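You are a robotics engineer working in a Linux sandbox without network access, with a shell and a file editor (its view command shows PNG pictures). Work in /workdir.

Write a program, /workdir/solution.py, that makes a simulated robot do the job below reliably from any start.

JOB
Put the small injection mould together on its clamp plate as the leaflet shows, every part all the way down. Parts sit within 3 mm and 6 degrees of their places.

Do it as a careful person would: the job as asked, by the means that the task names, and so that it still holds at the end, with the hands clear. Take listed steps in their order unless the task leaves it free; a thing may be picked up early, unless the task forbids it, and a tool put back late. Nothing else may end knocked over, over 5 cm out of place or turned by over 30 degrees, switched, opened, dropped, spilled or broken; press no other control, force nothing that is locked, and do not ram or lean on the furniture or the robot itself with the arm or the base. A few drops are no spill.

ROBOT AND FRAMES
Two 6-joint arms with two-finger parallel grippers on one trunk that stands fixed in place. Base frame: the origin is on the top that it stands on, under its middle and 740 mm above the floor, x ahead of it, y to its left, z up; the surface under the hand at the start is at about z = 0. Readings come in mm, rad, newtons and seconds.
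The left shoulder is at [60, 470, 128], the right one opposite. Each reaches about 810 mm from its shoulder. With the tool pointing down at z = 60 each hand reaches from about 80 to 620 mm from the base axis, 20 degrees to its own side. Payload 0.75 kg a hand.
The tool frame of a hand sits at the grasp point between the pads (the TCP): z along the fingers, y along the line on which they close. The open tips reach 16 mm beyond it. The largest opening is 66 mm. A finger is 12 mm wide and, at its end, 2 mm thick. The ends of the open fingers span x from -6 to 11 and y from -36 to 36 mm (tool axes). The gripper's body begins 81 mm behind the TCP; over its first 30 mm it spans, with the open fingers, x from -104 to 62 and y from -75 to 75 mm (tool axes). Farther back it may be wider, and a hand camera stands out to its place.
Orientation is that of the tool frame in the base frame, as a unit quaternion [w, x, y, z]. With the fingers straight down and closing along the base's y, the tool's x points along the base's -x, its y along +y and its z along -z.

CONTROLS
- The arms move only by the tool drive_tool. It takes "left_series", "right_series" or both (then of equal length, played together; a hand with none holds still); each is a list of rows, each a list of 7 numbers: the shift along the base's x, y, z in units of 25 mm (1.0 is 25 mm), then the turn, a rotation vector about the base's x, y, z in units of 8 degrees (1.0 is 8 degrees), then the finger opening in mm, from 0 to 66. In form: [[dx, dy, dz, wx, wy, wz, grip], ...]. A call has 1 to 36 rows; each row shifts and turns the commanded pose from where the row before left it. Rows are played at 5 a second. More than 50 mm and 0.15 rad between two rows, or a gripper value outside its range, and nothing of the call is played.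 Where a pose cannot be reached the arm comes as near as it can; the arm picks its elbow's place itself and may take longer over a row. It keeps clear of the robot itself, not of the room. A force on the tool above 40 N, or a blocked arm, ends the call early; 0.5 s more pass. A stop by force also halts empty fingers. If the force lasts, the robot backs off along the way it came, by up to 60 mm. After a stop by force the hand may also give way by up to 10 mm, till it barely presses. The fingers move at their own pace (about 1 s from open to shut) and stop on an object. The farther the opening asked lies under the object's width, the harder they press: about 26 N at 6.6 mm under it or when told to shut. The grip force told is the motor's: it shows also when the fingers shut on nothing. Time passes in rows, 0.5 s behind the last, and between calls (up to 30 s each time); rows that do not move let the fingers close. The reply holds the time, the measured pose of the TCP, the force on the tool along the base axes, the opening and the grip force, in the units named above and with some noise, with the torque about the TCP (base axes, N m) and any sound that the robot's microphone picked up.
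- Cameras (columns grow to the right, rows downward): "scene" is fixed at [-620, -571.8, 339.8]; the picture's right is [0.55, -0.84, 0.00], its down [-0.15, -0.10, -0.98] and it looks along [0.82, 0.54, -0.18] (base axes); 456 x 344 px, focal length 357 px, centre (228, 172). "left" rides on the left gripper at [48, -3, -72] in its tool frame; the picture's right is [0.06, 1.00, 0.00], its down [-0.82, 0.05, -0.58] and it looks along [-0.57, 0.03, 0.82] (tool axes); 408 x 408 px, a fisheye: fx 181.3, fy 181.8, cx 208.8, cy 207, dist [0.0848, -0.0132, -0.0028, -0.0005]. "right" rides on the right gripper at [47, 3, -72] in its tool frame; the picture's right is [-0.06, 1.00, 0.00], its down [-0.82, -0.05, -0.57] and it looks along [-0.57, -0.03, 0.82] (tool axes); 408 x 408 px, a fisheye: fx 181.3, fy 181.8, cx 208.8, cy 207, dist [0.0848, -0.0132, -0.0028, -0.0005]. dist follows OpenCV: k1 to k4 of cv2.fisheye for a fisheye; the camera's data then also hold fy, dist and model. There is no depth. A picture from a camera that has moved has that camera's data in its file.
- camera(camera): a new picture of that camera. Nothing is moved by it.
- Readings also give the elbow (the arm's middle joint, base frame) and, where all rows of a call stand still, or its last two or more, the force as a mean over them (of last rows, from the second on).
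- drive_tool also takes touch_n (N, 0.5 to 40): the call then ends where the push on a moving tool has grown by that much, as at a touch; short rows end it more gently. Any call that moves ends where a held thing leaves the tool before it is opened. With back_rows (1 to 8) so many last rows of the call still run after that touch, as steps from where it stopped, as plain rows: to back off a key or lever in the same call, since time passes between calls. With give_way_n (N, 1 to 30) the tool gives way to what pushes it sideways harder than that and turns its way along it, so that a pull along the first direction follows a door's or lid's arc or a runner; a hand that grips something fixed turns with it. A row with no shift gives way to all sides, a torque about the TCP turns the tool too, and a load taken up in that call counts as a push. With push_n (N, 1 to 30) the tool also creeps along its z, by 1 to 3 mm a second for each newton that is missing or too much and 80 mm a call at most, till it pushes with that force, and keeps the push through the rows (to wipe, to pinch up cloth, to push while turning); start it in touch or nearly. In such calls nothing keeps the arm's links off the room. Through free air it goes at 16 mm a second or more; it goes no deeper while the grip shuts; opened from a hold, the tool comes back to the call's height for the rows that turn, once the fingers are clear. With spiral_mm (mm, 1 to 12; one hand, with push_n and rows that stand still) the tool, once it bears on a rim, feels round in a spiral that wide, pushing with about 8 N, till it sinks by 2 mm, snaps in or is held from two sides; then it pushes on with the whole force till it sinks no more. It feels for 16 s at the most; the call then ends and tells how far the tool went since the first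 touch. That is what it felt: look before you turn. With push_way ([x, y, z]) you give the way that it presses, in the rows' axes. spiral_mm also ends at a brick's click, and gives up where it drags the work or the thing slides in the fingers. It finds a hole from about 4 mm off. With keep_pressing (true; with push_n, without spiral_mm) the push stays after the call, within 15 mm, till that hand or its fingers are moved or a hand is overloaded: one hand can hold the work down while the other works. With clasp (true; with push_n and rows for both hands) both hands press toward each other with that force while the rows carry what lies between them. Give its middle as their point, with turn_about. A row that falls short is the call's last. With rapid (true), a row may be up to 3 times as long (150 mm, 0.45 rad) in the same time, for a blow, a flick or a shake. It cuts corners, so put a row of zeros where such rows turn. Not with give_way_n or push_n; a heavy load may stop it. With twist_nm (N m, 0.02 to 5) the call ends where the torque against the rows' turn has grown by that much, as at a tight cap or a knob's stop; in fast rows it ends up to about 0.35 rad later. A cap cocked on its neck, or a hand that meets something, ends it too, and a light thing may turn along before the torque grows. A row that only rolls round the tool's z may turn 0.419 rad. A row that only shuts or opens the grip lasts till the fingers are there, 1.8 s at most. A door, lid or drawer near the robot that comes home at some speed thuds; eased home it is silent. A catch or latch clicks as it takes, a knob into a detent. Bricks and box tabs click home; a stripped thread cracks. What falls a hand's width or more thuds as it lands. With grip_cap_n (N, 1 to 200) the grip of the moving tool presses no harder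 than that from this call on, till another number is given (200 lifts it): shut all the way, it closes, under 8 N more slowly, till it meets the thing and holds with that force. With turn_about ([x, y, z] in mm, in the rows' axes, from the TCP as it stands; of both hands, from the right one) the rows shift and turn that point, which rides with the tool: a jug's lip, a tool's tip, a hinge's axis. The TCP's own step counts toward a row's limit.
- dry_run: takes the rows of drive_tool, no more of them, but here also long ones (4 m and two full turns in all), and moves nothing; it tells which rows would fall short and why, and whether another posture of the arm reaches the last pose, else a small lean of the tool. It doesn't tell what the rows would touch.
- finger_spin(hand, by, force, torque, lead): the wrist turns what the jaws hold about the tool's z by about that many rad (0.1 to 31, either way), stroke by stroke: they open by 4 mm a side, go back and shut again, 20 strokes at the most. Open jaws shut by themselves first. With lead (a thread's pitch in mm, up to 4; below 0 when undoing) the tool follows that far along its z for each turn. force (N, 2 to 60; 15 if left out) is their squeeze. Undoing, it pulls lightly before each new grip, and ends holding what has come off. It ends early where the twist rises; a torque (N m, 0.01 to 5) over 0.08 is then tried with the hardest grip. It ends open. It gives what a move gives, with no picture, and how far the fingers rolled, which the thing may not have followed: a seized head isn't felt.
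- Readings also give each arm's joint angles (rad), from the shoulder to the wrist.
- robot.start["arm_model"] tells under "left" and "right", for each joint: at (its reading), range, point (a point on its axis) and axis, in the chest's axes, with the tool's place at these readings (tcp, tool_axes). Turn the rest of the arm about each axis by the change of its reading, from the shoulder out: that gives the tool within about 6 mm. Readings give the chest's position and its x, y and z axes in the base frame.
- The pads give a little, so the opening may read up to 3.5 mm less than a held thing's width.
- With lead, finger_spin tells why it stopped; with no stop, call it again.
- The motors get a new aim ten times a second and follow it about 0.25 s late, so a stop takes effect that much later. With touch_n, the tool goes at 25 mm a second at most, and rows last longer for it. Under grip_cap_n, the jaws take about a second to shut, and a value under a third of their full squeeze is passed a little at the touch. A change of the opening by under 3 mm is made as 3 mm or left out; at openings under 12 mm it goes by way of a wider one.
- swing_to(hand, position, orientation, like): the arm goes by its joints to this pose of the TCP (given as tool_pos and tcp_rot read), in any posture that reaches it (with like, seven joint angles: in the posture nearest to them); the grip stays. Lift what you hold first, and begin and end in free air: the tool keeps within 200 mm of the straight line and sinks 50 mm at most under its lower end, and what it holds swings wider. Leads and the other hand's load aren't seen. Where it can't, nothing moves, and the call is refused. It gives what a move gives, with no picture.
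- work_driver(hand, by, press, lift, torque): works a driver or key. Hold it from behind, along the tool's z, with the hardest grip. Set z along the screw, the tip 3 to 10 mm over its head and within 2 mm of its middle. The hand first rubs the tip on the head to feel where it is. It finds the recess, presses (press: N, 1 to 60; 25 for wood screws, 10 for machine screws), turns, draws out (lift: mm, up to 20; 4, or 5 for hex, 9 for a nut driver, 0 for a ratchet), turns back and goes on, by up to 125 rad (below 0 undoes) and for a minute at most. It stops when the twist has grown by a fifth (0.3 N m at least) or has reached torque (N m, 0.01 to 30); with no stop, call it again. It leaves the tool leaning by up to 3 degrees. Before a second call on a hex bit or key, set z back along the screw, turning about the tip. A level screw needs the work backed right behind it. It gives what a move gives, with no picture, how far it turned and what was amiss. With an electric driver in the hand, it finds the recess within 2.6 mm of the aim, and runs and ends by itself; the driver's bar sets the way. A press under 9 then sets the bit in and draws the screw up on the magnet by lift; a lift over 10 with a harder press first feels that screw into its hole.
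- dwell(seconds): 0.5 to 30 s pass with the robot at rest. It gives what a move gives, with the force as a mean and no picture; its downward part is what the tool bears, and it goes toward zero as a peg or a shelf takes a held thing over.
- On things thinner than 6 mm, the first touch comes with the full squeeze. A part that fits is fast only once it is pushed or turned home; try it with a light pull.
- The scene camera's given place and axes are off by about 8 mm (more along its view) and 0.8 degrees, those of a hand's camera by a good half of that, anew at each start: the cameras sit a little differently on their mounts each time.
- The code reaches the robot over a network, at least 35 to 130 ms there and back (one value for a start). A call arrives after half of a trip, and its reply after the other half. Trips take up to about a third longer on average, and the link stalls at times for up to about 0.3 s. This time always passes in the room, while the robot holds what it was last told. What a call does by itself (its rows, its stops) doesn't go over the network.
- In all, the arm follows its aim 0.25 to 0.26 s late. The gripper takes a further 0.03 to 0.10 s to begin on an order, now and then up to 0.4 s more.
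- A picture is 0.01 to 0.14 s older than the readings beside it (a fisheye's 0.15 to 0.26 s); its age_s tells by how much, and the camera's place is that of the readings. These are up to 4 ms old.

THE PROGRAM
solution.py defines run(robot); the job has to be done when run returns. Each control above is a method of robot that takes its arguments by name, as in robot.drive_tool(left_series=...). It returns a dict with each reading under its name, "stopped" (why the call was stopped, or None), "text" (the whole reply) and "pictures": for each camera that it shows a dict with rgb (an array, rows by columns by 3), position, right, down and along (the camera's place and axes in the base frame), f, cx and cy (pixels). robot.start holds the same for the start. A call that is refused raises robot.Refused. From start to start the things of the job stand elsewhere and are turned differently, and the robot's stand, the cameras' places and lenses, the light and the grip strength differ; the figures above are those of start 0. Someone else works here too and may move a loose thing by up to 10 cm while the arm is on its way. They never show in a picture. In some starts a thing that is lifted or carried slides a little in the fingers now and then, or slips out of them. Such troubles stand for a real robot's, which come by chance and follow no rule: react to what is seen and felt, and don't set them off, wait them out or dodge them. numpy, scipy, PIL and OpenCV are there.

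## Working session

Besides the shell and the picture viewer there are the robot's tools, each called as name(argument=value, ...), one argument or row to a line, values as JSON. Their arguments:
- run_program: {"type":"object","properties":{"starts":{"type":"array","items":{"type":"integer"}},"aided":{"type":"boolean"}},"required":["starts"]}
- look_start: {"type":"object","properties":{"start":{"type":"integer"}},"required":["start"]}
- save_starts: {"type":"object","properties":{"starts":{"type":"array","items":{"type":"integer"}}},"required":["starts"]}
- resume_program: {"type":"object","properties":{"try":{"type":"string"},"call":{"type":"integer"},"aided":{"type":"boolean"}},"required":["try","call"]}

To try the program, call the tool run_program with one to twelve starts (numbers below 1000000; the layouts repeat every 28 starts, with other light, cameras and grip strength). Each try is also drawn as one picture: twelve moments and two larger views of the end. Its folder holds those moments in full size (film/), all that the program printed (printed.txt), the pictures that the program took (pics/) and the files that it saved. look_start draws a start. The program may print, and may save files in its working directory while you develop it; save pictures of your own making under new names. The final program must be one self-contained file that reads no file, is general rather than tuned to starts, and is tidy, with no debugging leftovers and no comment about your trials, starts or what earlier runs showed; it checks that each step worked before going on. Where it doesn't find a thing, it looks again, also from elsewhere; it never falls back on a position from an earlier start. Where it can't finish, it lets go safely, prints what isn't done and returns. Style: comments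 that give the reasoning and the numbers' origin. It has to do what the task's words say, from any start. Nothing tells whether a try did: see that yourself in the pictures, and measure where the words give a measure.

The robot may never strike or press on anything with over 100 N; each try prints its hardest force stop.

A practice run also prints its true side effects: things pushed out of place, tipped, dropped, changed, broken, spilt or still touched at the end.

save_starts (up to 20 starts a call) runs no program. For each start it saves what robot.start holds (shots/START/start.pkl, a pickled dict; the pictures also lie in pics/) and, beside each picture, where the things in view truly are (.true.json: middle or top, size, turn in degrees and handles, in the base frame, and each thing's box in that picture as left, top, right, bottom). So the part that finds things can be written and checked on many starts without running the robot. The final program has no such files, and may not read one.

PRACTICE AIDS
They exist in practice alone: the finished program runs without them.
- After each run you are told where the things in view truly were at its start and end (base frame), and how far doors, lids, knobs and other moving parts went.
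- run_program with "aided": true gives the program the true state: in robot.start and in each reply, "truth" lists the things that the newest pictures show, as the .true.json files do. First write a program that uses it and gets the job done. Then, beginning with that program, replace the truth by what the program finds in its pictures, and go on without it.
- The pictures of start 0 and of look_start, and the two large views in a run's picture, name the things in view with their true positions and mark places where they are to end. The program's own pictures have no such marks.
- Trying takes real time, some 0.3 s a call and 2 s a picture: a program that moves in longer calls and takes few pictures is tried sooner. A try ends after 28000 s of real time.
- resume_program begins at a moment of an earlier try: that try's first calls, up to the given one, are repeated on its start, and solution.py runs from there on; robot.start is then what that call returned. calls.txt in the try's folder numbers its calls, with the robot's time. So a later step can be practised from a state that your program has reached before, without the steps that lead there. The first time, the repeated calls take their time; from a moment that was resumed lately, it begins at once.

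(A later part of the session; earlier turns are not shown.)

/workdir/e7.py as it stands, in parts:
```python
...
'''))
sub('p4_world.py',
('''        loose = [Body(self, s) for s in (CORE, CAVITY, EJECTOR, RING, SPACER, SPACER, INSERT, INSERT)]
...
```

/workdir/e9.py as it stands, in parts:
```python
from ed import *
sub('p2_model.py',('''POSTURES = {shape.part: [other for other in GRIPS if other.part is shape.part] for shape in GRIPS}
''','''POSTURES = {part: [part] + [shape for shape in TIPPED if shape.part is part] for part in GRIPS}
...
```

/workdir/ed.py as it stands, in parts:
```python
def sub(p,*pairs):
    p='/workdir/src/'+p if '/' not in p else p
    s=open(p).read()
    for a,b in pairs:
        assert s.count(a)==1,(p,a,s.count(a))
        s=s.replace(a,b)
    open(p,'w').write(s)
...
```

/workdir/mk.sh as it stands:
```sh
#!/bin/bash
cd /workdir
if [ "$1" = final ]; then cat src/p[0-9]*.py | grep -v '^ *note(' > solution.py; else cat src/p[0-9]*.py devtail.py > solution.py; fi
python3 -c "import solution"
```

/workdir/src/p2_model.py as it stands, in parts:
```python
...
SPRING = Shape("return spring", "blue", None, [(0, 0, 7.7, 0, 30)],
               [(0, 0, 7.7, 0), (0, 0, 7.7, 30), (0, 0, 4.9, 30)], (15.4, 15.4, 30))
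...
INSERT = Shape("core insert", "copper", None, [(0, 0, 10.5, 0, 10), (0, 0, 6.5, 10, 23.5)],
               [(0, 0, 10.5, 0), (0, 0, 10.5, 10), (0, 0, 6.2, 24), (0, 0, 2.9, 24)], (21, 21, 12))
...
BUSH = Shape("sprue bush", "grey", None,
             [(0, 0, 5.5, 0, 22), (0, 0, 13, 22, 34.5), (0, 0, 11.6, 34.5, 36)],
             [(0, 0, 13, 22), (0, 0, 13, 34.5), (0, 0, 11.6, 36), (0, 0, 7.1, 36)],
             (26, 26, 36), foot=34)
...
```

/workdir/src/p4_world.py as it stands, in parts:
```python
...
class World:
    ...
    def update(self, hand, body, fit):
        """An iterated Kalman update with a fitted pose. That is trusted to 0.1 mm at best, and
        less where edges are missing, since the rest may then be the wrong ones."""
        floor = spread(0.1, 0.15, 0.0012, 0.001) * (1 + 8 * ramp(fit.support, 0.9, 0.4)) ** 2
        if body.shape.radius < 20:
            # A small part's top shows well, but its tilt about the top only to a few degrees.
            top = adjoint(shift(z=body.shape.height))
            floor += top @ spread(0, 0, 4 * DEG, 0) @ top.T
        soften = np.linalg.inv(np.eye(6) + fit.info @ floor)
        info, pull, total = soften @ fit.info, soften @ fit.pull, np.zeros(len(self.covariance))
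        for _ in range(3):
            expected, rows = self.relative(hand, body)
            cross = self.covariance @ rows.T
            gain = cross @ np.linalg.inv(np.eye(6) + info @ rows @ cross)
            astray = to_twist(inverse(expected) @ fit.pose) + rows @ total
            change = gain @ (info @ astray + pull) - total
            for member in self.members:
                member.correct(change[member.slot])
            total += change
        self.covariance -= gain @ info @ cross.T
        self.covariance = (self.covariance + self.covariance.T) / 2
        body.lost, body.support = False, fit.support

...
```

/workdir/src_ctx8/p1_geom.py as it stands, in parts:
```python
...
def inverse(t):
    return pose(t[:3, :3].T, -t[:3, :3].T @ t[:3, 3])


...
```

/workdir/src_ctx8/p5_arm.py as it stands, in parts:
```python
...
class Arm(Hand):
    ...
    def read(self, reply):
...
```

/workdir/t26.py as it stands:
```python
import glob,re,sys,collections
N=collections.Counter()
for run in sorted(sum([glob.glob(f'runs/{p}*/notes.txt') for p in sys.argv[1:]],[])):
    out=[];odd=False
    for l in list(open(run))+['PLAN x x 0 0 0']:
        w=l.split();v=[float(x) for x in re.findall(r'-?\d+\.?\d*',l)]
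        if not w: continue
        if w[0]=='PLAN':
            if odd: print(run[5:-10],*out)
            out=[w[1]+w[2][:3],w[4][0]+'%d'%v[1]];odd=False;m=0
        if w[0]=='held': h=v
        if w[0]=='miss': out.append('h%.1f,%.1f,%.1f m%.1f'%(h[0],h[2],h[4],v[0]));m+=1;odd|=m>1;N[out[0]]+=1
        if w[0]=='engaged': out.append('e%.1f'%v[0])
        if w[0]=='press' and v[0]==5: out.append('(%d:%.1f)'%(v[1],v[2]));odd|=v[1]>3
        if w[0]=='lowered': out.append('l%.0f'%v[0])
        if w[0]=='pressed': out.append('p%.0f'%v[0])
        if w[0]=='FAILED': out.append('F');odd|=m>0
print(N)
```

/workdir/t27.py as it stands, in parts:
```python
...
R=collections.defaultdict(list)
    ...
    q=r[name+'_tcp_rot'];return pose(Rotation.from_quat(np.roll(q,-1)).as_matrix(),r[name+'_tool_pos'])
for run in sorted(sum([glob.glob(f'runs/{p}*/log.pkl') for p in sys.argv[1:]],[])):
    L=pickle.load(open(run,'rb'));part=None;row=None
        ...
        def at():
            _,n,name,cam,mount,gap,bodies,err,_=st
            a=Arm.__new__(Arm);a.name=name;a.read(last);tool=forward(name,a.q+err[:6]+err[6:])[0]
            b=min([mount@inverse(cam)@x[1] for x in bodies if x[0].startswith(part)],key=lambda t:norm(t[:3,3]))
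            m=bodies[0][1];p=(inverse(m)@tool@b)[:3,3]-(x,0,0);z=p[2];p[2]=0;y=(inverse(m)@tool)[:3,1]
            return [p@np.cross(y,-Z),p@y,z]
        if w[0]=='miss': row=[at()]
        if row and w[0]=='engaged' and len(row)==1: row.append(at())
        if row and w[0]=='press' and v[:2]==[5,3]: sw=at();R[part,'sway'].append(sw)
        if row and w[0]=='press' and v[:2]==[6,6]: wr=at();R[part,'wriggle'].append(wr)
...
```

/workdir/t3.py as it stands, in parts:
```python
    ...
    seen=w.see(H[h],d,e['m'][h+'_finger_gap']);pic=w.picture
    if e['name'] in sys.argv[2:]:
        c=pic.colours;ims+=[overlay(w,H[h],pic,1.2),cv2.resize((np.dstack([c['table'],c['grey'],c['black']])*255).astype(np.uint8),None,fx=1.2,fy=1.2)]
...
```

```bash
cd /workdir && python3 dr.py 037 | grep -v "passed its limit at 4\|4 looks" | cut -c1-140; python3 t26.py 037; python3 sm.py 037 | grep -E "^sprubu" | sed 's/| cost.*//' | cut -c1-170;  python3 sm.py 037 | grep -E "^corein|^retusp" | sed 's/| cost.*//; s/pk([^)]*) V[0-9]*//; s/v(.*,\(-\?[0-9.]*\);.*/v\1/' | sort | cut -c1-70 | paste - - - 
```

```text
== runs/037_start2012
108    ODD 108 stopped in row 7 (right hand): the held thing left the tool; the commanded pose is now the measured one ['stopped in row 7 (r
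116 [2 looks] spacer block 62 right pitch 0 at [ 247 -247 -0] posture -1  c1
265    FAILED the core insert is not all the way down
== runs/037_start2013
155    FAILED the core plate is not where it was
== runs/037_start2014
310    FAILED the locating ring is not where it was
313    FAILED the locating ring is not where it was
== runs/037_start2015
== runs/037_start2016
28    FAILED the ejector pin plate has slid to the fingertips
== runs/037_start2017
179    FAILED the core insert is not where it was
== runs/037_start2018
== runs/037_start2019
28    FAILED the ejector pin plate has slid to the fingertips
== runs/037_start2020
324    FAILED the locating ring is not where it was
327    FAILED the locating ring is not where it was
== runs/037_start2021
== runs/037_start2022
== runs/037_start2032
037_start2012 coreins l16 h9.5,28.7,-0.3 m0.9 e-3.2 (3:8.8) e-14.8 l13 p11 F
037_start2013 spruebus l0 h3.4,40.9,0.3 m0.3 e-0.6 (3:0.4) e-1.0 h3.6,40.5,1.4 m0.1 e-0.4 (3:0.3) e-0.8 h3.9,40.5,2.2 m0.6 e-4.8 l7 p5 p81 p81
037_start2015 spruebus r0 h2.3,41.9,0.3 m1.2 e-0.8 (3:0.6) e-1.4 h2.4,41.4,0.7 m0.5 e-1.1 (3:3.4) (3:6.4) e-7.5 l13 p5 p88 p81
037_start2032 spruebus r16 h11.7,41.0,0.1 m0.8 e0.2 (3:1.0) (3:1.9) (3:2.3) e-2.1 h11.2,40.7,-0.1 m0.2 e-1.8 (3:4.5) e-6.3 l14 p5 p89 p82
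Counter({'coreins': 25, 'returnspr': 24, 'spacerblo': 24, 'spruebus': 16, 'ejectorpin': 12, 'corepla': 12, 'cavitypla': 12, 'locatingrin': 12})
sprubu l16 pk(-1,2,1) V95 m0.2/9 e-2 eT-6 l13.5 p5.0 p86.1 p82.3 v(-0.0,0.0,-0.1;0.2;85) 
sprubu l0 pk(1,-2,0) V80 m0.3/8 e-1 eT-1 V80 m0.1/10 e-0 eT-1 V79 m0.6/5 e-5 l7.1 p5.0 p81.5 !337F p81.0 v(-0.0,-0.0,-0.2;0.3;93) 
sprubu l0 pk(0,-1,1) V77 m0.3/8 e-4 eT-7 l5.0 p5.0 p85.4 !300F p81.0 v(0.0,0.0,-0.3;0.1;90) 
sprubu r0 pk(0,-1,1) V77 m1.2/9 e-1 eT-1 V77 m0.5/7 e-1 eT-7 l12.9 p5.2 p87.9 !340F p81.5 v(0.0,0.0,-0.1;0.2;92) 
sprubu r0 pk(-2,-2,1) V77 m0.3/7 e-1 eT-5 l13.5 p5.0 p82.8 !345F p81.0 v(0.1,-0.0,-0.1;0.4;94) 
sprubu l0 pk(-1,-1,1) V84 m0.3/7 e-2 eT-7 l8.5 p5.0 p82.7 p80.6 v(0.0,-0.0,-0.1;0.1;65) 
sprubu l0 pk(-1,0,1) V76 m0.3/6 e-2 eT-7 l12.9 p5.0 p86.2 p81.1 v(0.1,0.0,-0.3;0.5;93) 
sprubu r0 pk(-1,-0,1) V73 m0.2/7 e-4 eT-6 l2.9 p7.9 p85.0 !332F p81.7 v(-0.0,0.0,0.9;0.2;64) 
sprubu l0 pk(-0,0,1) V89 m0.2/7 e-3 eT-6 l2.3 p7.3 p84.9 p80.5 v(-0.0,0.0,-0.5;0.1;84) 
sprubu r8 pk(-2,2,1) V79 m0.5/7 e-2 eT-6 l15.6 p5.0 p88.8 !322F p81.7 v(0.2,0.0,0.2;1.2;85) 
sprubu r0 pk(0,-1,1) V74 m0.2/9 e0 eT-6 l11.6 p5.0 p84.3 !327F p81.3 v(0.0,-0.1,0.5;0.4;86) 
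sprubu r16 pk(-0,-2,1) V79 m0.8/11 e0 eT-2 V80 m0.2/7 e-2 eT-6 l14.4 p5.0 p89.4 !325F p82.5 v(0.1,0.0,0.3;0.6;79) 
corein l0  m0.1/8 e-3 eT-12 l8.3 p0.9 v-1.0	corein l0  m0.1/8 e-7 l8.8 p-2.4 v0.7	corein l0  m0.3/6 e-7 l7.1 p0.0 v-0.2
corein l0  m0.4/6 e-4 eT-11 l7.8 p-0.7 v0.9	corein l0  m0.4/7 e-6 l7.2 p0.1 v-1.2	corein l0  m0.4/8 e-7 l8.6 p-0.3 v-0.7
corein l0  m0.5/7 e-8 l9.8 p1.0 v0.1	corein l0 | FAILED the core insert is not where it was 	corein l16  m0.9/9 e-3 eT-15 l13.4 p11.4 | FAILED the core insert is n
corein l8  m0.3/6 e-10 l9.5 p-0.5 v0.4	corein l8  m0.3/6 e-4 eT-12 l7.4 p-0.6 v0.3	corein l8  m0.4/6 e-8 l8.1 !230F p0.6 v0.2
corein r0  m0.3/6 e-7 l9.9 p-1.3 v-0.2	corein r0  m0.4/6 e-7 l9.2 p0.2 v0.1	corein r0  m0.5/7 e-9 l10.3 p-0.4 v-1.1
corein r0  m0.9/7 e-9 l9.1 p0.2 v-0.1	corein r0  m1.3/9 e-5 l7.8 p-0.1 v-1.6	corein r16  m0.2/4 e-9 l8.7 p2.4 v-0.9
corein r8  m0.1/4 e-7 l7.7 p0.8 v-0.4	corein r8  m0.1/7 e-7 l9.3 p0.4 v-1.0	corein r8  m0.2/8 e-8 l8.6 !219F p0.8 v-0.1
corein r8  m0.4/5 e-8 l7.8 p1.8 v-0.7	corein r8  m0.4/6 e-7 l7.9 p-0.1 v-0.6	corein r8  m0.4/7 e-9 l8.7 p0.8 v-0.7
corein r8  m0.5/6 e-9 l9.1 p2.4 v0.2	corein r8  m0.8/6 e-8 l4.5 p-1.1 v0.1	retusp l0  m0.0/9 e-11 l-3.9 p-3.9 v-0.2
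retusp l0  m0.1/5 e-8 l0.3 p0.3 v0.1	retusp l0  m0.1/6 e-6 l-2.4 p-2.4 v1.2	retusp l0  m0.2/9 e-8 l-0.7 p-0.7 v0.9
retusp l0  m0.4/7 e-7 l-0.9 p-0.9 v0.3	retusp l0  m0.5/5 e-6 l-1.4 p-1.4 v1.9	retusp l0  m0.5/6 e-9 l-3.5 p-3.5 v-0.1
retusp l0  m1.4/6 e-7 l-1.3 p-1.3 v2.3	retusp l16  m0.4/8 e-7 l-1.6 p-1.6 v0.9	retusp l24  m0.2/7 e-5 l-2.0 p-2.0 v-0.2
retusp l8  m0.2/4 e-7 l0.1 p0.1 v1.4	retusp l8  m0.5/5 e-4 eT-14 l-0.4 p-0.4 v2.3	retusp l8  m0.8/7 e-9 l0.8 p0.8 v1.1
retusp r0  m0.3/6 e-8 l0.9 p0.9 v1.4	retusp r0  m0.4/11 e-9 l-1.2 p-1.2 v2.0	retusp r0  m0.5/5 e-6 l-1.4 p-1.4 v-0.5
retusp r0  m0.5/6 e-8 l1.1 p1.1 v1.7	retusp r0  m0.5/8 e-6 l0.4 p0.4 v1.5	retusp r0  m0.5/9 e-7 l-0.5 p-0.5 v0.9
retusp r24  m0.1/7 e-7 l-0.3 p-0.3 v1.1	retusp r8  m0.1/5 e-7 l-1.5 p-1.5 v0.1	retusp r8  m0.3/4 e-7 l-1.6 p-1.6 v1.3
retusp r8  m0.3/5 e-6 l0.4 p0.4 v-0.7	retusp r8  m0.3/8 e-7 l-1.4 p-1.4 v0.9	
```

```bash
cd /workdir && python3 - <<'E'
s=open('t27.py').read()
s=s.replace("return [p@np.cross(y,-Z),p@y,z]","ax=(inverse(m)@tool@b)[:3,2];return [p@np.cross(y,-Z),p@y,z,ax@np.cross(y,-Z)*57,ax@(y-y[2]*Z)*57]")
i=s.index("        if row and w[0]=='press' and v[:2]==[5,3]")
s=s[:i]+"""        elif row and w[0]=='engaged' and len(row)==2: row.append(at())
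        if w[0]=='miss' and part==sys.argv[1]: R[0].append((run[5:-8],row))
for run,row in sorted(R[0],key=lambda r:(r[0][:3]>='037',r[1][1][0])): print(run[:3],run[9:].ljust(5),' | '.join(' '.join('%5.1f'%x for x in r) for r in row[1:]))
"""
open('t29.py','w').write(s.replace("sys.argv[1:]","sys.argv[2:]"))
E
python3 t29.py "sprue bush" 032 034 036 037
```

```text
034 226    -1.9  -0.9  99.2   0.6   0.2 |  -0.4   0.1  94.7  -0.2   0.0
032 233    -0.9   0.2  99.2  -0.1   0.1 |   0.7   0.3  95.4  -0.7   0.1
034 1033   -0.8  -0.1  97.8  -0.2  -0.2 |   1.1   0.3  95.1  -0.6  -0.1
036 2004   -0.7   0.9 101.7  -0.1  -0.1 |  -0.2   0.4  96.1  -0.2  -0.0
034 1016   -0.6   0.3  98.0  -0.5  -0.1 |   1.4   0.8  92.3  -1.0  -0.3
032 234    -0.6  -0.5  98.5  -0.3   0.2 |   2.4  -0.2  94.6  -1.2   0.1
034 1029   -0.6  -0.3  97.2  -0.9  -0.2
032 232    -0.5   0.2  96.8  -0.7  -0.2
034 1024   -0.5  -0.0  99.5  -0.0   0.1 |   0.4   0.6  96.0  -0.4   0.1
036 2000   -0.5  -0.1  97.9  -0.3  -0.3 |   2.8   0.3  94.0  -1.5  -0.3
036 2008   -0.4  -0.4  98.1  -0.4   0.2 |   1.0  -0.2  93.3  -0.7   0.3
036 2002   -0.4  -0.3  98.4  -0.4   0.1 |   1.3   0.4  93.2  -0.9  -0.2
034 1025   -0.4   0.4  97.3  -0.9  -0.1
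036 2010   -0.4   0.5  97.0  -0.2  -0.1
036 2007   -0.4  -0.0  97.8  -0.4   0.1 |   1.9  -0.1  94.3  -1.0   0.1
034 1023   -0.3  -0.1  97.8  -0.5  -0.3 |   1.7  -0.2  94.4  -1.2  -0.1
032 231    -0.3   0.0  97.7  -0.5  -0.3 |   0.6   0.0  94.2  -0.8  -0.4
032 236    -0.3   0.7  98.0  -0.1  -0.2 |   1.3   0.2  94.8  -0.6  -0.1
036 2009   -0.2   0.4  97.6  -0.4  -0.2 |   1.7   0.9  92.6  -1.0  -0.3
032 229    -0.2   0.1  97.8  -0.4  -0.2 |   2.4   0.4  93.2  -1.1  -0.6
036 2005   -0.2   0.5  96.6  -0.6  -0.3
032 230    -0.2  -0.8  97.8  -0.5   0.2 |   1.3  -0.2  94.4  -0.9   0.1
036 2006   -0.1  -0.3  97.0  -0.7  -0.3
032 239    -0.1   0.2  96.9  -0.7  -0.1
032 238    -0.0  -0.0  98.0  -0.6  -0.4 |   1.7   0.0  93.9  -1.1  -0.5
036 2001   -0.0   0.3  97.2  -0.7  -0.1
034 1032    0.0  -0.2  99.7  -0.8   0.0 |   0.2  -0.0  96.3  -0.9   0.0
034 1027    0.0   0.0  97.8  -0.6  -0.2 |   1.5  -0.0  95.1  -1.1  -0.3
032 235     0.1  -0.4  97.3  -0.3   0.3
032 237     0.6  -0.2  98.0  -0.7  -0.0 |   2.9   0.2  94.3  -1.4  -0.1
034 227     0.7   0.4  96.9  -1.0  -0.5
036 2011    0.7   0.4  96.8  -0.8  -0.4
034 228     0.8   0.0  96.6  -1.3  -0.0
036 2003    1.0  -0.0  99.2  -0.6  -0.1 |   3.5   0.0  93.9  -1.4  -0.0
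037 2013   -1.5  -0.4  97.2  -0.1  -0.1
037 2021   -1.4  -0.9  99.8  -0.3   0.1 |  -1.9  -0.1  96.2  -0.4   0.0
037 2032   -1.2   0.2 100.2   0.2   0.2 |  -1.9   0.2  95.7   0.1   0.2
037 2018   -0.8  -0.1 100.2   0.3   0.2 |   0.4   0.0  94.6  -0.3   0.2
037 2015   -0.6   0.2 100.9  -0.1  -0.0 |   2.3   0.6  94.5  -0.8   0.0
037 2017   -0.4   0.1  99.6   0.1  -0.2 |   2.4   0.4  95.4  -0.7  -0.4
037 2022   -0.2  -0.1 102.4   0.0  -0.0 |   1.9   0.1  96.2  -0.4   0.0
037 2020   -0.1  -0.6  99.3   0.1   0.1 |   2.9  -0.4  96.0  -0.7   0.2
037 2016   -0.0  -0.6 101.3  -0.1  -0.0 |   1.8   0.5  96.5  -0.8  -0.3
037 2032    0.3  -0.2 102.2   0.2   0.1 |  -0.2   0.4  99.9   0.2   0.1
037 2012    0.4  -0.3 100.1  -0.3   0.3 |   2.8   0.3  96.1  -0.9   0.2
037 2014    0.4   0.1  98.2  -0.4  -0.0 |   3.3   0.2  94.9  -1.2  -0.0
037 2019    0.5  -0.2  98.3  -0.3  -0.2 |   2.1  -0.1  95.8  -0.6  -0.3
037 2013    0.5   0.2 101.6  -0.9  -0.0 |   1.4   0.6 101.2  -1.1  -0.1
037 2015    1.0   0.0 101.2  -0.2   0.0 |   1.8  -0.2 100.6  -0.3   0.1
037 2013    1.1   0.2 101.5  -0.2  -0.1 |   3.0   0.5 101.0  -0.3  -0.2
```

```bash
cd /workdir && python3 - <<'E'
from ed import *
sub('p2_model.py',("(0, 0, 11.6, 34.5, 36)","(0, 0, 11.7, 34.5, 36)"),("(0, 0, 11.6, 36)","(0, 0, 11.7, 36)"))
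sub('p4_world.py',("""        if body.shape.radius < 20:
            # A small part's top shows well, but its tilt about the top only to a few degrees.
""","""        if body.shape in (SPRING, INSERT):
            # The smallest parts show where their top is, but their tilt only to a few degrees.
"""))
E
./mk.sh; rm -f runs/02[0-3]*/log.pkl
```

```text
(no output)
```

run_program(
  starts=[2023,2024,2025,2026,2027,2028,2029,2030,2031,2033,2034,2060],
)

```text
start 2023: the program ran to its end; ended at 804 s after 352 calls; force stops 2, the hardest at 40 N; side effects: none; picture: runs/038_start2023/film.png
truly, at the start (base frame, mm): mould clamp plate middle [128.0, 50.0, 54.0], turned -90.0 degrees; spacer block middle [39.0, 104.0, 22.0], turned -123.0 degrees; spacer block middle [34.0, 180.0, 22.0], turned -62.0 degrees; ejector pin plate middle [132.0, 249.0, 39.0], turned -122.0 degrees; return spring middle [-21.0, -89.0, 31.0], turned -94.0 degrees; return spring middle [-23.0, -127.0, 31.0], turned -94.0 degrees; core plate middle [264.0, 191.0, 10.0], turned -70.0 degrees; core insert middle [227.0, -99.0, 12.0], turned -66.0 degrees; core insert middle [39.0, -151.0, 12.0], turned -92.0 degrees; cavity plate middle [259.0, -248.0, 11.0], turned -89.0 degrees; sprue bush middle [-26.0, -169.0, 30.0], turned -94.0 degrees; locating ring middle [38.0, -276.0, 6.0], turned -107.0 degrees; mould leaflet middle [458.0, 50.0, 133.0], turned -89.0 degrees; parts block middle [-24.0, -131.0, 13.0], turned -94.0 degrees
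truly, at the end (base frame, mm): mould clamp plate middle [127.0, 44.0, 54.0], turned -90.0 degrees; spacer block middle [127.0, -19.0, 38.0], turned 90.0 degrees; spacer block middle [126.0, 106.0, 38.0], turned -90.0 degrees; ejector pin plate middle [127.0, 44.0, 55.0], turned 90.0 degrees; core plate middle [127.0, 44.0, 70.0], turned -90.0 degrees; core insert middle [127.0, 23.0, 82.0], turned -64.0 degrees; cavity plate middle [127.0, 44.0, 91.0], turned -90.0 degrees; sprue bush middle [127.0, 43.0, 98.0], turned -89.0 degrees; locating ring middle [127.0, 44.0, 108.0], turned -106.0 degrees; brass bush middle [606.0, -462.0, 15.0], turned 0.0 degrees

start 2024: the program ran to its end; ended at 753 s after 340 calls; force stops 2, the hardest at 41 N; side effects: none; picture: runs/038_start2024/film.png
truly, at the start (base frame, mm): mould clamp plate middle [141.0, 49.0, 54.0], turned -117.0 degrees; spacer block middle [-15.0, 154.0, 22.0], turned -119.0 degrees; spacer block middle [61.0, 195.0, 22.0], turned -118.0 degrees; ejector pin plate middle [77.0, 287.0, 39.0], turned -114.0 degrees; return spring middle [-9.0, -129.0, 31.0], turned -79.0 degrees; return spring middle [-2.0, -166.0, 31.0], turned -79.0 degrees; core plate middle [213.0, 324.0, 10.0], turned -80.0 degrees; core insert middle [142.0, -89.0, 12.0], turned -104.0 degrees; core insert middle [98.0, -171.0, 12.0], turned -63.0 degrees; cavity plate middle [279.0, -190.0, 11.0], turned -92.0 degrees; sprue bush middle [6.0, -207.0, 30.0], turned -79.0 degrees; locating ring middle [159.0, -226.0, 6.0], turned -98.0 degrees; brass bush middle [554.0, -448.0, 15.0], turned 0.0 degrees; brass bush middle [554.0, -491.0, 15.0], turned 0.0 degrees; brass bush middle [554.0, -411.0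, 15.0], turned 0.0 degrees; mould leaflet middle [469.0, 95.0, 133.0], turned -95.0 degrees
truly, at the end (base frame, mm): mould clamp plate middle [139.0, 41.0, 54.0], turned -117.0 degrees; spacer block middle [167.0, 96.0, 38.0], turned -117.0 degrees; spacer block middle [111.0, -15.0, 38.0], turned -116.0 degrees; ejector pin plate middle [139.0, 41.0, 55.0], turned -117.0 degrees; core plate middle [139.0, 41.0, 70.0], turned -117.0 degrees; core insert middle [148.0, 59.0, 82.0], turned -98.0 degrees; core insert middle [130.0, 23.0, 82.0], turned -74.0 degrees; cavity plate middle [139.0, 41.0, 91.0], turned -117.0 degrees; sprue bush middle [139.0, 40.0, 98.0], turned -84.0 degrees; locating ring middle [139.0, 41.0, 108.0], turned -95.0 degrees

start 2025: the program ran to its end; ended at 869 s after 365 calls; force stops 0; side effects: none; picture: runs/038_start2025/film.png
truly, at the start (base frame, mm): mould clamp plate middle [156.0, -40.0, 54.0], turned -69.0 degrees; spacer block middle [16.0, 95.0, 22.0], turned -74.0 degrees; spacer block middle [-13.0, 211.0, 22.0], turned -86.0 degrees; ejector pin plate middle [117.0, 167.0, 39.0], turned -79.0 degrees; return spring middle [40.0, -173.0, 31.0], turned -94.0 degrees; return spring middle [38.0, -211.0, 31.0], turned -94.0 degrees; core plate middle [248.0, 225.0, 10.0], turned -106.0 degrees; core insert middle [116.0, -173.0, 12.0], turned -94.0 degrees; core insert middle [134.0, -255.0, 12.0], turned -70.0 degrees; cavity plate middle [213.0, -260.0, 11.0], turned -85.0 degrees; sprue bush middle [35.0, -253.0, 30.0], turned -94.0 degrees; locating ring middle [117.0, -346.0, 6.0], turned -79.0 degrees; mould leaflet middle [412.0, -136.0, 133.0], turned -104.0 degrees; parts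 block middle [37.0, -215.0, 13.0], turned -94.0 degrees
truly, at the end (base frame, mm): mould clamp plate middle [152.0, -46.0, 54.0], turned -69.0 degrees; spacer block middle [174.0, -104.0, 38.0], turned -69.0 degrees; spacer block middle [130.0, 12.0, 38.0], turned -70.0 degrees; ejector pin plate middle [152.0, -46.0, 55.0], turned -70.0 degrees; return spring middle [140.0, -11.0, 45.0], turned -108.0 degrees; return spring middle [165.0, -81.0, 45.0], turned -105.0 degrees; core plate middle [152.0, -46.0, 70.0], turned -69.0 degrees; cavity plate middle [152.0, -46.0, 91.0], turned -69.0 degrees; sprue bush middle [-33.0, -265.0, 18.0], turned -79.0 degrees; locating ring middle [117.0, -346.0, 6.0], turned -79.0 degrees; mould leaflet middle [412.0, -136.0, 133.0], turned -104.0 degrees; parts block middle [38.0, -215.0, 13.0], turned -94.0 degrees
Not done: sprue bush, locating ring (no sprue bush is to be seen).

start 2026: the program ran to its end; ended at 807 s after 362 calls; force stops 1, the hardest at 40 N; side effects: none; picture: runs/038_start2026/film.png
truly, at the start (base frame, mm): mould clamp plate middle [154.0, -7.0, 54.0], turned -73.0 degrees; spacer block middle [44.0, 148.0, 22.0], turned -112.0 degrees; spacer block middle [-13.0, 230.0, 22.0], turned -53.0 degrees; ejector pin plate middle [92.0, 240.0, 39.0], turned -70.0 degrees; return spring middle [21.0, -224.0, 31.0], turned -85.0 degrees; return spring middle [25.0, -262.0, 31.0], turned -85.0 degrees; core plate middle [255.0, 206.0, 10.0], turned -116.0 degrees; core insert middle [250.0, -130.0, 12.0], turned -102.0 degrees; core insert middle [125.0, -209.0, 12.0], turned -119.0 degrees; cavity plate middle [267.0, -267.0, 11.0], turned -107.0 degrees; sprue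 bush middle [28.0, -304.0, 30.0], turned -85.0 degrees; locating ring middle [154.0, -322.0, 6.0], turned -98.0 degrees; mould leaflet middle [474.0, 24.0, 133.0], turned -102.0 degrees; parts block middle [25.0, -266.0, 13.0], turned -85.0 degrees; parts bin middle [630.0, 490.0, 60.0], turned -89.0 degrees
truly, at the end (base frame, mm): mould clamp plate middle [153.0, -8.0, 54.0], turned -73.0 degrees; spacer block middle [171.0, -68.0, 38.0], turned -73.0 degrees; spacer block middle [135.0, 51.0, 38.0], turned -73.0 degrees; ejector pin plate middle [153.0, -8.0, 55.0], turned -73.0 degrees; return spring middle [142.0, 28.0, 45.0], turned -89.0 degrees; core plate middle [152.0, -9.0, 70.0], turned -73.0 degrees; core insert middle [158.0, -28.0, 82.0], turned -82.0 degrees; cavity plate middle [153.0, -8.0, 91.0], turned -73.0 degrees; sprue bush middle [153.0, -8.0, 98.0], turned -96.0 degrees; locating ring middle [153.0, -8.0, 108.0], turned -97.0 degrees; parts block middle [26.0, -266.0, 13.0], turned -86.0 degrees

start 2027: the program ran to its end; ended at 982 s after 414 calls; force stops 2, the hardest at 40 N; side effects: none; picture: runs/038_start2027/film.png
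truly, at the start (base frame, mm): mould clamp plate middle [128.0, -56.0, 54.0], turned 101.0 degrees; spacer block middle [257.0, -97.0, 22.0], turned 72.0 degrees; spacer block middle [230.0, -235.0, 22.0], turned 95.0 degrees; ejector pin plate middle [117.0, -246.0, 39.0], turned 113.0 degrees; return spring middle [179.0, 84.0, 31.0], turned 84.0 degrees; return spring middle [183.0, 121.0, 31.0], turned 84.0 degrees; core plate middle [4.0, -269.0, 10.0], turned 71.0 degrees; core insert middle [43.0, 119.0, 12.0], turned 54.0 degrees; core insert middle [166.0, 242.0, 12.0], turned 69.0 degrees; cavity plate middle [9.0, 233.0, 11.0], turned 122.0 degrees; sprue bush middle [187.0, 163.0, 30.0], turned 84.0 degrees; locating ring middle [157.0, 321.0, 6.0], turned 122.0 degrees
truly, at the end (base frame, mm): mould clamp plate middle [127.0, -54.0, 54.0], turned 101.0 degrees; spacer block middle [139.0, -115.0, 38.0], turned 101.0 degrees; spacer block middle [115.0, 6.0, 38.0], turned 101.0 degrees; ejector pin plate middle [127.0, -54.0, 55.0], turned 101.0 degrees; core plate middle [127.0, -54.0, 70.0], turned 101.0 degrees; cavity plate middle [127.0, -54.0, 91.0], turned 101.0 degrees; sprue bush middle [127.0, -54.0, 98.0], turned 91.0 degrees; locating ring middle [127.0, -54.0, 108.0], turned 118.0 degrees

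start 2028: the program ran to its end; ended at 781 s after 344 calls; force stops 1, the hardest at 40 N; side effects: none; picture: runs/038_start2028/film.png
truly, at the start (base frame, mm): mould clamp plate middle [155.0, -26.0, 54.0], turned 104.0 degrees; spacer block middle [262.0, -169.0, 22.0], turned 74.0 degrees; spacer block middle [212.0, -223.0, 22.0], turned 98.0 degrees; ejector pin plate middle [101.0, -265.0, 39.0], turned 97.0 degrees; return spring middle [245.0, 210.0, 31.0], turned 81.0 degrees; return spring middle [251.0, 248.0, 31.0], turned 81.0 degrees; core plate middle [21.0, -172.0, 10.0], turned 94.0 degrees; core insert middle [174.0, 179.0, 12.0], turned 127.0 degrees; core insert middle [167.0, 133.0, 12.0], turned 99.0 degrees; cavity plate middle [29.0, 159.0, 11.0], turned 92.0 degrees; sprue bush middle [258.0, 289.0, 30.0], turned 81.0 degrees; locating ring middle [174.0, 289.0, 6.0], turned 88.0 degrees; parts block middle [252.0, 252.0, 13.0], turned 81.0 degrees
truly, at the end (base frame, mm): mould clamp plate middle [154.0, -22.0, 54.0], turned 104.0 degrees; spacer block middle [169.0, -82.0, 38.0], turned 104.0 degrees; spacer block middle [139.0, 39.0, 38.0], turned 104.0 degrees; ejector pin plate middle [154.0, -22.0, 55.0], turned 104.0 degrees; core plate middle [153.0, -21.0, 70.0], turned 104.0 degrees; cavity plate middle [154.0, -21.0, 91.0], turned 104.0 degrees; sprue bush middle [154.0, -21.0, 98.0], turned 79.0 degrees; locating ring middle [154.0, -21.0, 108.0], turned 88.0 degrees; parts block middle [251.0, 251.0, 13.0], turned 80.0 degrees

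start 2029: the program ran to its end; ended at 639 s after 336 calls; force stops 0; side effects: none; picture: runs/038_start2029/film.png
truly, at the start (base frame, mm): mould clamp plate middle [151.0, -39.0, 54.0], turned 97.0 degrees; spacer block middle [261.0, -136.0, 22.0], turned 72.0 degrees; spacer block middle [219.0, -279.0, 22.0], turned 108.0 degrees; ejector pin plate middle [120.0, -222.0, 39.0], turned 88.0 degrees; return spring middle [260.0, 217.0, 31.0], turned 88.0 degrees; return spring middle [262.0, 255.0, 31.0], turned 88.0 degrees; core plate middle [6.0, -265.0, 10.0], turned 56.0 degrees; core insert middle [29.0, 91.0, 12.0], turned 92.0 degrees; core insert middle [239.0, 116.0, 12.0], turned 97.0 degrees; cavity plate middle [25.0, 233.0, 11.0], turned 108.0 degrees; sprue bush middle [263.0, 297.0, 30.0], turned 88.0 degrees; locating ring middle [175.0, 320.0, 6.0], turned 110.0 degrees; parts block middle [262.0, 259.0, 13.0], turned 88.0 degrees
truly, at the end (base frame, mm): mould clamp plate middle [150.0, -38.0, 54.0], turned 97.0 degrees; spacer block middle [158.0, -99.0, 38.0], turned 97.0 degrees; spacer block middle [142.0, 23.0, 38.0], turned 97.0 degrees; ejector pin plate middle [150.0, -38.0, 55.0], turned 97.0 degrees; return spring middle [145.0, -1.0, 45.0], turned 78.0 degrees; core plate middle [150.0, -38.0, 70.0], turned 97.0 degrees; core insert middle [-31.0, 46.0, 10.0], turned -64.0 degrees; core insert middle [147.0, -18.0, 82.0], turned 74.0 degrees; cavity plate middle [25.0, 233.0, 11.0], turned 108.0 degrees; sprue bush middle [264.0, 296.0, 30.0], turned 89.0 degrees; locating ring middle [175.0, 320.0, 6.0], turned 110.0 degrees; mould leaflet middle [-223.0, -74.0, 133.0], turned 105.0 degrees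; parts block middle [263.0, 258.0, 13.0], turned 89.0 degrees
Not done: core insert, cavity plate, sprue bush, locating ring (there is no room to put the core insert down).
The left hand could not be parked (the arm was stopped on its way up).

start 2030: the program ran to its end; ended at 782 s after 357 calls; force stops 2, the hardest at 40 N; side effects: none; picture: runs/038_start2030/film.png
truly, at the start (base frame, mm): mould clamp plate middle [146.0, -55.0, 54.0], turned 69.0 degrees; spacer block middle [251.0, -202.0, 22.0], turned 101.0 degrees; spacer block middle [262.0, -259.0, 22.0], turned 108.0 degrees; ejector pin plate middle [109.0, -237.0, 39.0], turned 111.0 degrees; return spring middle [216.0, 131.0, 31.0], turned 66.0 degrees; return spring middle [231.0, 165.0, 31.0], turned 66.0 degrees; core plate middle [5.0, -171.0, 10.0], turned 83.0 degrees; core insert middle [24.0, 126.0, 12.0], turned 86.0 degrees; core insert middle [155.0, 145.0, 12.0], turned 68.0 degrees; cavity plate middle [30.0, 286.0, 11.0], turned 79.0 degrees; sprue bush middle [248.0, 204.0, 30.0], turned 66.0 degrees; locating ring middle [140.0, 298.0, 6.0], turned 116.0 degrees; parts block middle [233.0, 169.0, 13.0], turned 66.0 degrees
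truly, at the end (base frame, mm): mould clamp plate middle [145.0, -50.0, 54.0], turned 70.0 degrees; spacer block middle [167.0, 8.0, 38.0], turned 70.0 degrees; spacer block middle [123.0, -108.0, 38.0], turned 69.0 degrees; ejector pin plate middle [145.0, -50.0, 55.0], turned -110.0 degrees; core plate middle [145.0, -50.0, 70.0], turned 70.0 degrees; cavity plate middle [145.0, -50.0, 91.0], turned 70.0 degrees; sprue bush middle [145.0, -49.0, 99.0], turned 69.0 degrees; locating ring middle [144.0, -49.0, 108.0], turned 113.0 degrees; parts block middle [235.0, 169.0, 13.0], turned 67.0 degrees

start 2031: the program ran to its end; ended at 848 s after 362 calls; force stops 2, the hardest at 40 N; side effects: none; picture: runs/038_start2031/film.png
truly, at the start (base frame, mm): mould clamp plate middle [117.0, 41.0, 54.0], turned -100.0 degrees; spacer block middle [-19.0, 146.0, 22.0], turned -120.0 degrees; spacer block middle [-36.0, 302.0, 22.0], turned -69.0 degrees; ejector pin plate middle [91.0, 264.0, 39.0], turned -81.0 degrees; return spring middle [-37.0, -140.0, 31.0], turned -108.0 degrees; return spring middle [-49.0, -176.0, 31.0], turned -108.0 degrees; core plate middle [199.0, 248.0, 10.0], turned -97.0 degrees; core insert middle [49.0, -112.0, 12.0], turned -108.0 degrees; core insert middle [120.0, -112.0, 12.0], turned -67.0 degrees; cavity plate middle [188.0, -247.0, 11.0], turned -78.0 degrees; sprue bush middle [-62.0, -216.0, 30.0], turned -108.0 degrees; locating ring middle [-6.0, -302.0, 6.0], turned -118.0 degrees; sensor cover middle [509.0, 511.0, 25.0], turned -89.0 degrees; sensor cover middle [580.0, 511.0, 25.0], turned -93.0 degrees; parts bin middle [580.0, 540.0, 60.0], turned -89.0 degrees; sensor cover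 middle [580.0, 572.0, 25.0], turned -91.0 degrees
truly, at the end (base frame, mm): mould clamp plate middle [116.0, 41.0, 54.0], turned -100.0 degrees; spacer block middle [127.0, 102.0, 38.0], turned -101.0 degrees; spacer block middle [105.0, -20.0, 38.0], turned -100.0 degrees; ejector pin plate middle [116.0, 41.0, 55.0], turned -100.0 degrees; core plate middle [116.0, 41.0, 70.0], turned -100.0 degrees; core insert middle [119.0, 60.0, 82.0], turned -79.0 degrees; cavity plate middle [116.0, 41.0, 91.0], turned -100.0 degrees; sprue bush middle [116.0, 40.0, 98.0], turned -110.0 degrees; locating ring middle [116.0, 40.0, 108.0], turned -115.0 degrees; brass bush middle [504.0, -461.0, 15.0], turned 0.0 degrees; brass bush middle [556.0, -462.0, 15.0], turned 0.0 degrees; parts bin middle [580.0, -500.0, 60.0], turned -89.0 degrees; parts bin middle [580.0, 540.0, 60.0], turned -89.0 degrees

start 2033: the program ran to its end; ended at 832 s after 363 calls; force stops 1, the hardest at 40 N; side effects: none; picture: runs/038_start2033/film.png
truly, at the start (base frame, mm): mould clamp plate middle [163.0, 16.0, 54.0], turned -95.0 degrees; spacer block middle [21.0, 121.0, 22.0], turned -127.0 degrees; spacer block middle [11.0, 259.0, 22.0], turned -63.0 degrees; ejector pin plate middle [105.0, 217.0, 39.0], turned -107.0 degrees; return spring middle [36.0, -154.0, 31.0], turned -93.0 degrees; return spring middle [34.0, -192.0, 31.0], turned -93.0 degrees; core plate middle [226.0, 211.0, 10.0], turned -71.0 degrees; core insert middle [132.0, -163.0, 12.0], turned -90.0 degrees; core insert middle [243.0, -90.0, 12.0], turned -126.0 degrees; cavity plate middle [218.0, -264.0, 11.0], turned -85.0 degrees; sprue bush middle [32.0, -234.0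, 30.0], turned -93.0 degrees; locating ring middle [137.0, -321.0, 6.0], turned -84.0 degrees; mould leaflet middle [430.0, 117.0, 133.0], turned -93.0 degrees; parts block middle [34.0, -196.0, 13.0], turned -93.0 degrees
truly, at the end (base frame, mm): mould clamp plate middle [162.0, 7.0, 54.0], turned -95.0 degrees; spacer block middle [156.0, -55.0, 38.0], turned -95.0 degrees; spacer block middle [167.0, 68.0, 38.0], turned -95.0 degrees; ejector pin plate middle [162.0, 7.0, 55.0], turned -95.0 degrees; return spring middle [158.0, -31.0, 45.0], turned -95.0 degrees; core plate middle [161.0, 7.0, 70.0], turned -95.0 degrees; core insert middle [159.0, -14.0, 82.0], turned -109.0 degrees; core insert middle [163.0, 27.0, 82.0], turned -132.0 degrees; cavity plate middle [162.0, 7.0, 91.0], turned -95.0 degrees; sprue bush middle [162.0, 6.0, 98.0], turned -105.0 degrees; locating ring middle [162.0, 7.0, 108.0], turned -89.0 degrees; mould leaflet middle [430.0, 117.0, 133.0], turned -93.0 degrees; parts block middle [34.0, -196.0, 13.0], turned -93.0 degrees

start 2034: the program ran to its end; ended at 857 s after 380 calls; force stops 2, the hardest at 40 N; side effects: none; picture: runs/038_start2034/film.png
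truly, at the start (base frame, mm): mould clamp plate middle [156.0, 4.0, 54.0], turned -69.0 degrees; spacer block middle [17.0, 81.0, 22.0], turned -100.0 degrees; spacer block middle [34.0, 221.0, 22.0], turned -94.0 degrees; ejector pin plate middle [124.0, 225.0, 39.0], turned -82.0 degrees; return spring middle [9.0, -234.0, 31.0], turned -101.0 degrees; return spring middle [2.0, -271.0, 31.0], turned -101.0 degrees; core plate middle [247.0, 224.0, 10.0], turned -67.0 degrees; core insert middle [168.0, -139.0, 12.0], turned -96.0 degrees; core insert middle [-13.0, -179.0, 12.0], turned -81.0 degrees; cavity plate middle [243.0, -324.0, 11.0], turned -90.0 degrees; sprue bush middle [-6.0, -312.0, 30.0], turned -101.0 degrees; locating ring middle [96.0, -312.0, 6.0], turned -101.0 degrees; mould leaflet middle [469.0, -4.0, 133.0], turned -100.0 degrees
truly, at the end (base frame, mm): mould clamp plate middle [155.0, 2.0, 54.0], turned -69.0 degrees; spacer block middle [177.0, -57.0, 38.0], turned -69.0 degrees; spacer block middle [133.0, 60.0, 38.0], turned -69.0 degrees; ejector pin plate middle [155.0, 2.0, 55.0], turned -69.0 degrees; return spring middle [142.0, 38.0, 45.0], turned -108.0 degrees; return spring middle [168.0, -34.0, 45.0], turned -109.0 degrees; core plate middle [155.0, 1.0, 70.0], turned -69.0 degrees; core insert middle [162.0, -18.0, 82.0], turned -77.0 degrees; core insert middle [148.0, 20.0, 82.0], turned -64.0 degrees; cavity plate middle [155.0, 2.0, 91.0], turned -69.0 degrees; sprue bush middle [154.0, 1.0, 98.0], turned -95.0 degrees; locating ring middle [154.0, 2.0, 108.0], turned -95.0 degrees; parts block middle [1.0, -275.0, 13.0], turned -101.0 degrees; brass bush middle [606.0, -512.0, 15.0], turned 0.0 degrees

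start 2060: the program ran to its end; ended at 841 s after 384 calls; force stops 1, the hardest at 40 N; side effects: none; picture: runs/038_start2060/film.png
truly, at the start (base frame, mm): mould clamp plate middle [128.0, 112.0, 54.0], turned -87.0 degrees; spacer block middle [3.0, 174.0, 22.0], turned -79.0 degrees; spacer block middle [42.0, 309.0, 22.0], turned -78.0 degrees; ejector pin plate middle [119.0, 291.0, 39.0], turned -95.0 degrees; return spring middle [57.0, -128.0, 31.0], turned -95.0 degrees; return spring middle [53.0, -166.0, 31.0], turned -95.0 degrees; core plate middle [204.0, 326.0, 10.0], turned -90.0 degrees; core insert middle [118.0, -32.0, 12.0], turned -96.0 degrees; core insert middle [0.0, -97.0, 12.0], turned -93.0 degrees; cavity plate middle [217.0, -91.0, 11.0], turned -129.0 degrees; sprue bush middle [50.0, -208.0, 30.0], turned -95.0 degrees; locating ring middle [127.0, -248.0, 6.0], turned -71.0 degrees; mould leaflet middle [460.0, 155.0, 133.0], turned -95.0 degrees; brass bush middle [554.0, -448.0, 15.0], turned 0.0 degrees; brass bush middle [554.0, -491.0, 15.0], turned 0.0 degrees; brass bush middle [554.0, -411.0, 15.0], turned 0.0 degrees
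truly, at the end (base frame, mm): mould clamp plate middle [127.0, 114.0, 54.0], turned -87.0 degrees; spacer block middle [124.0, 176.0, 38.0], turned -87.0 degrees; spacer block middle [130.0, 51.0, 38.0], turned -88.0 degrees; ejector pin plate middle [127.0, 114.0, 55.0], turned -87.0 degrees; core plate middle [127.0, 113.0, 70.0], turned -87.0 degrees; core insert middle [126.0, 134.0, 82.0], turned -110.0 degrees; cavity plate middle [127.0, 113.0, 91.0], turned -87.0 degrees; locating ring middle [128.0, 113.0, 108.0], turned -66.0 degrees; mould leaflet middle [460.0, 155.0, 133.0], turned -95.0 degrees
```

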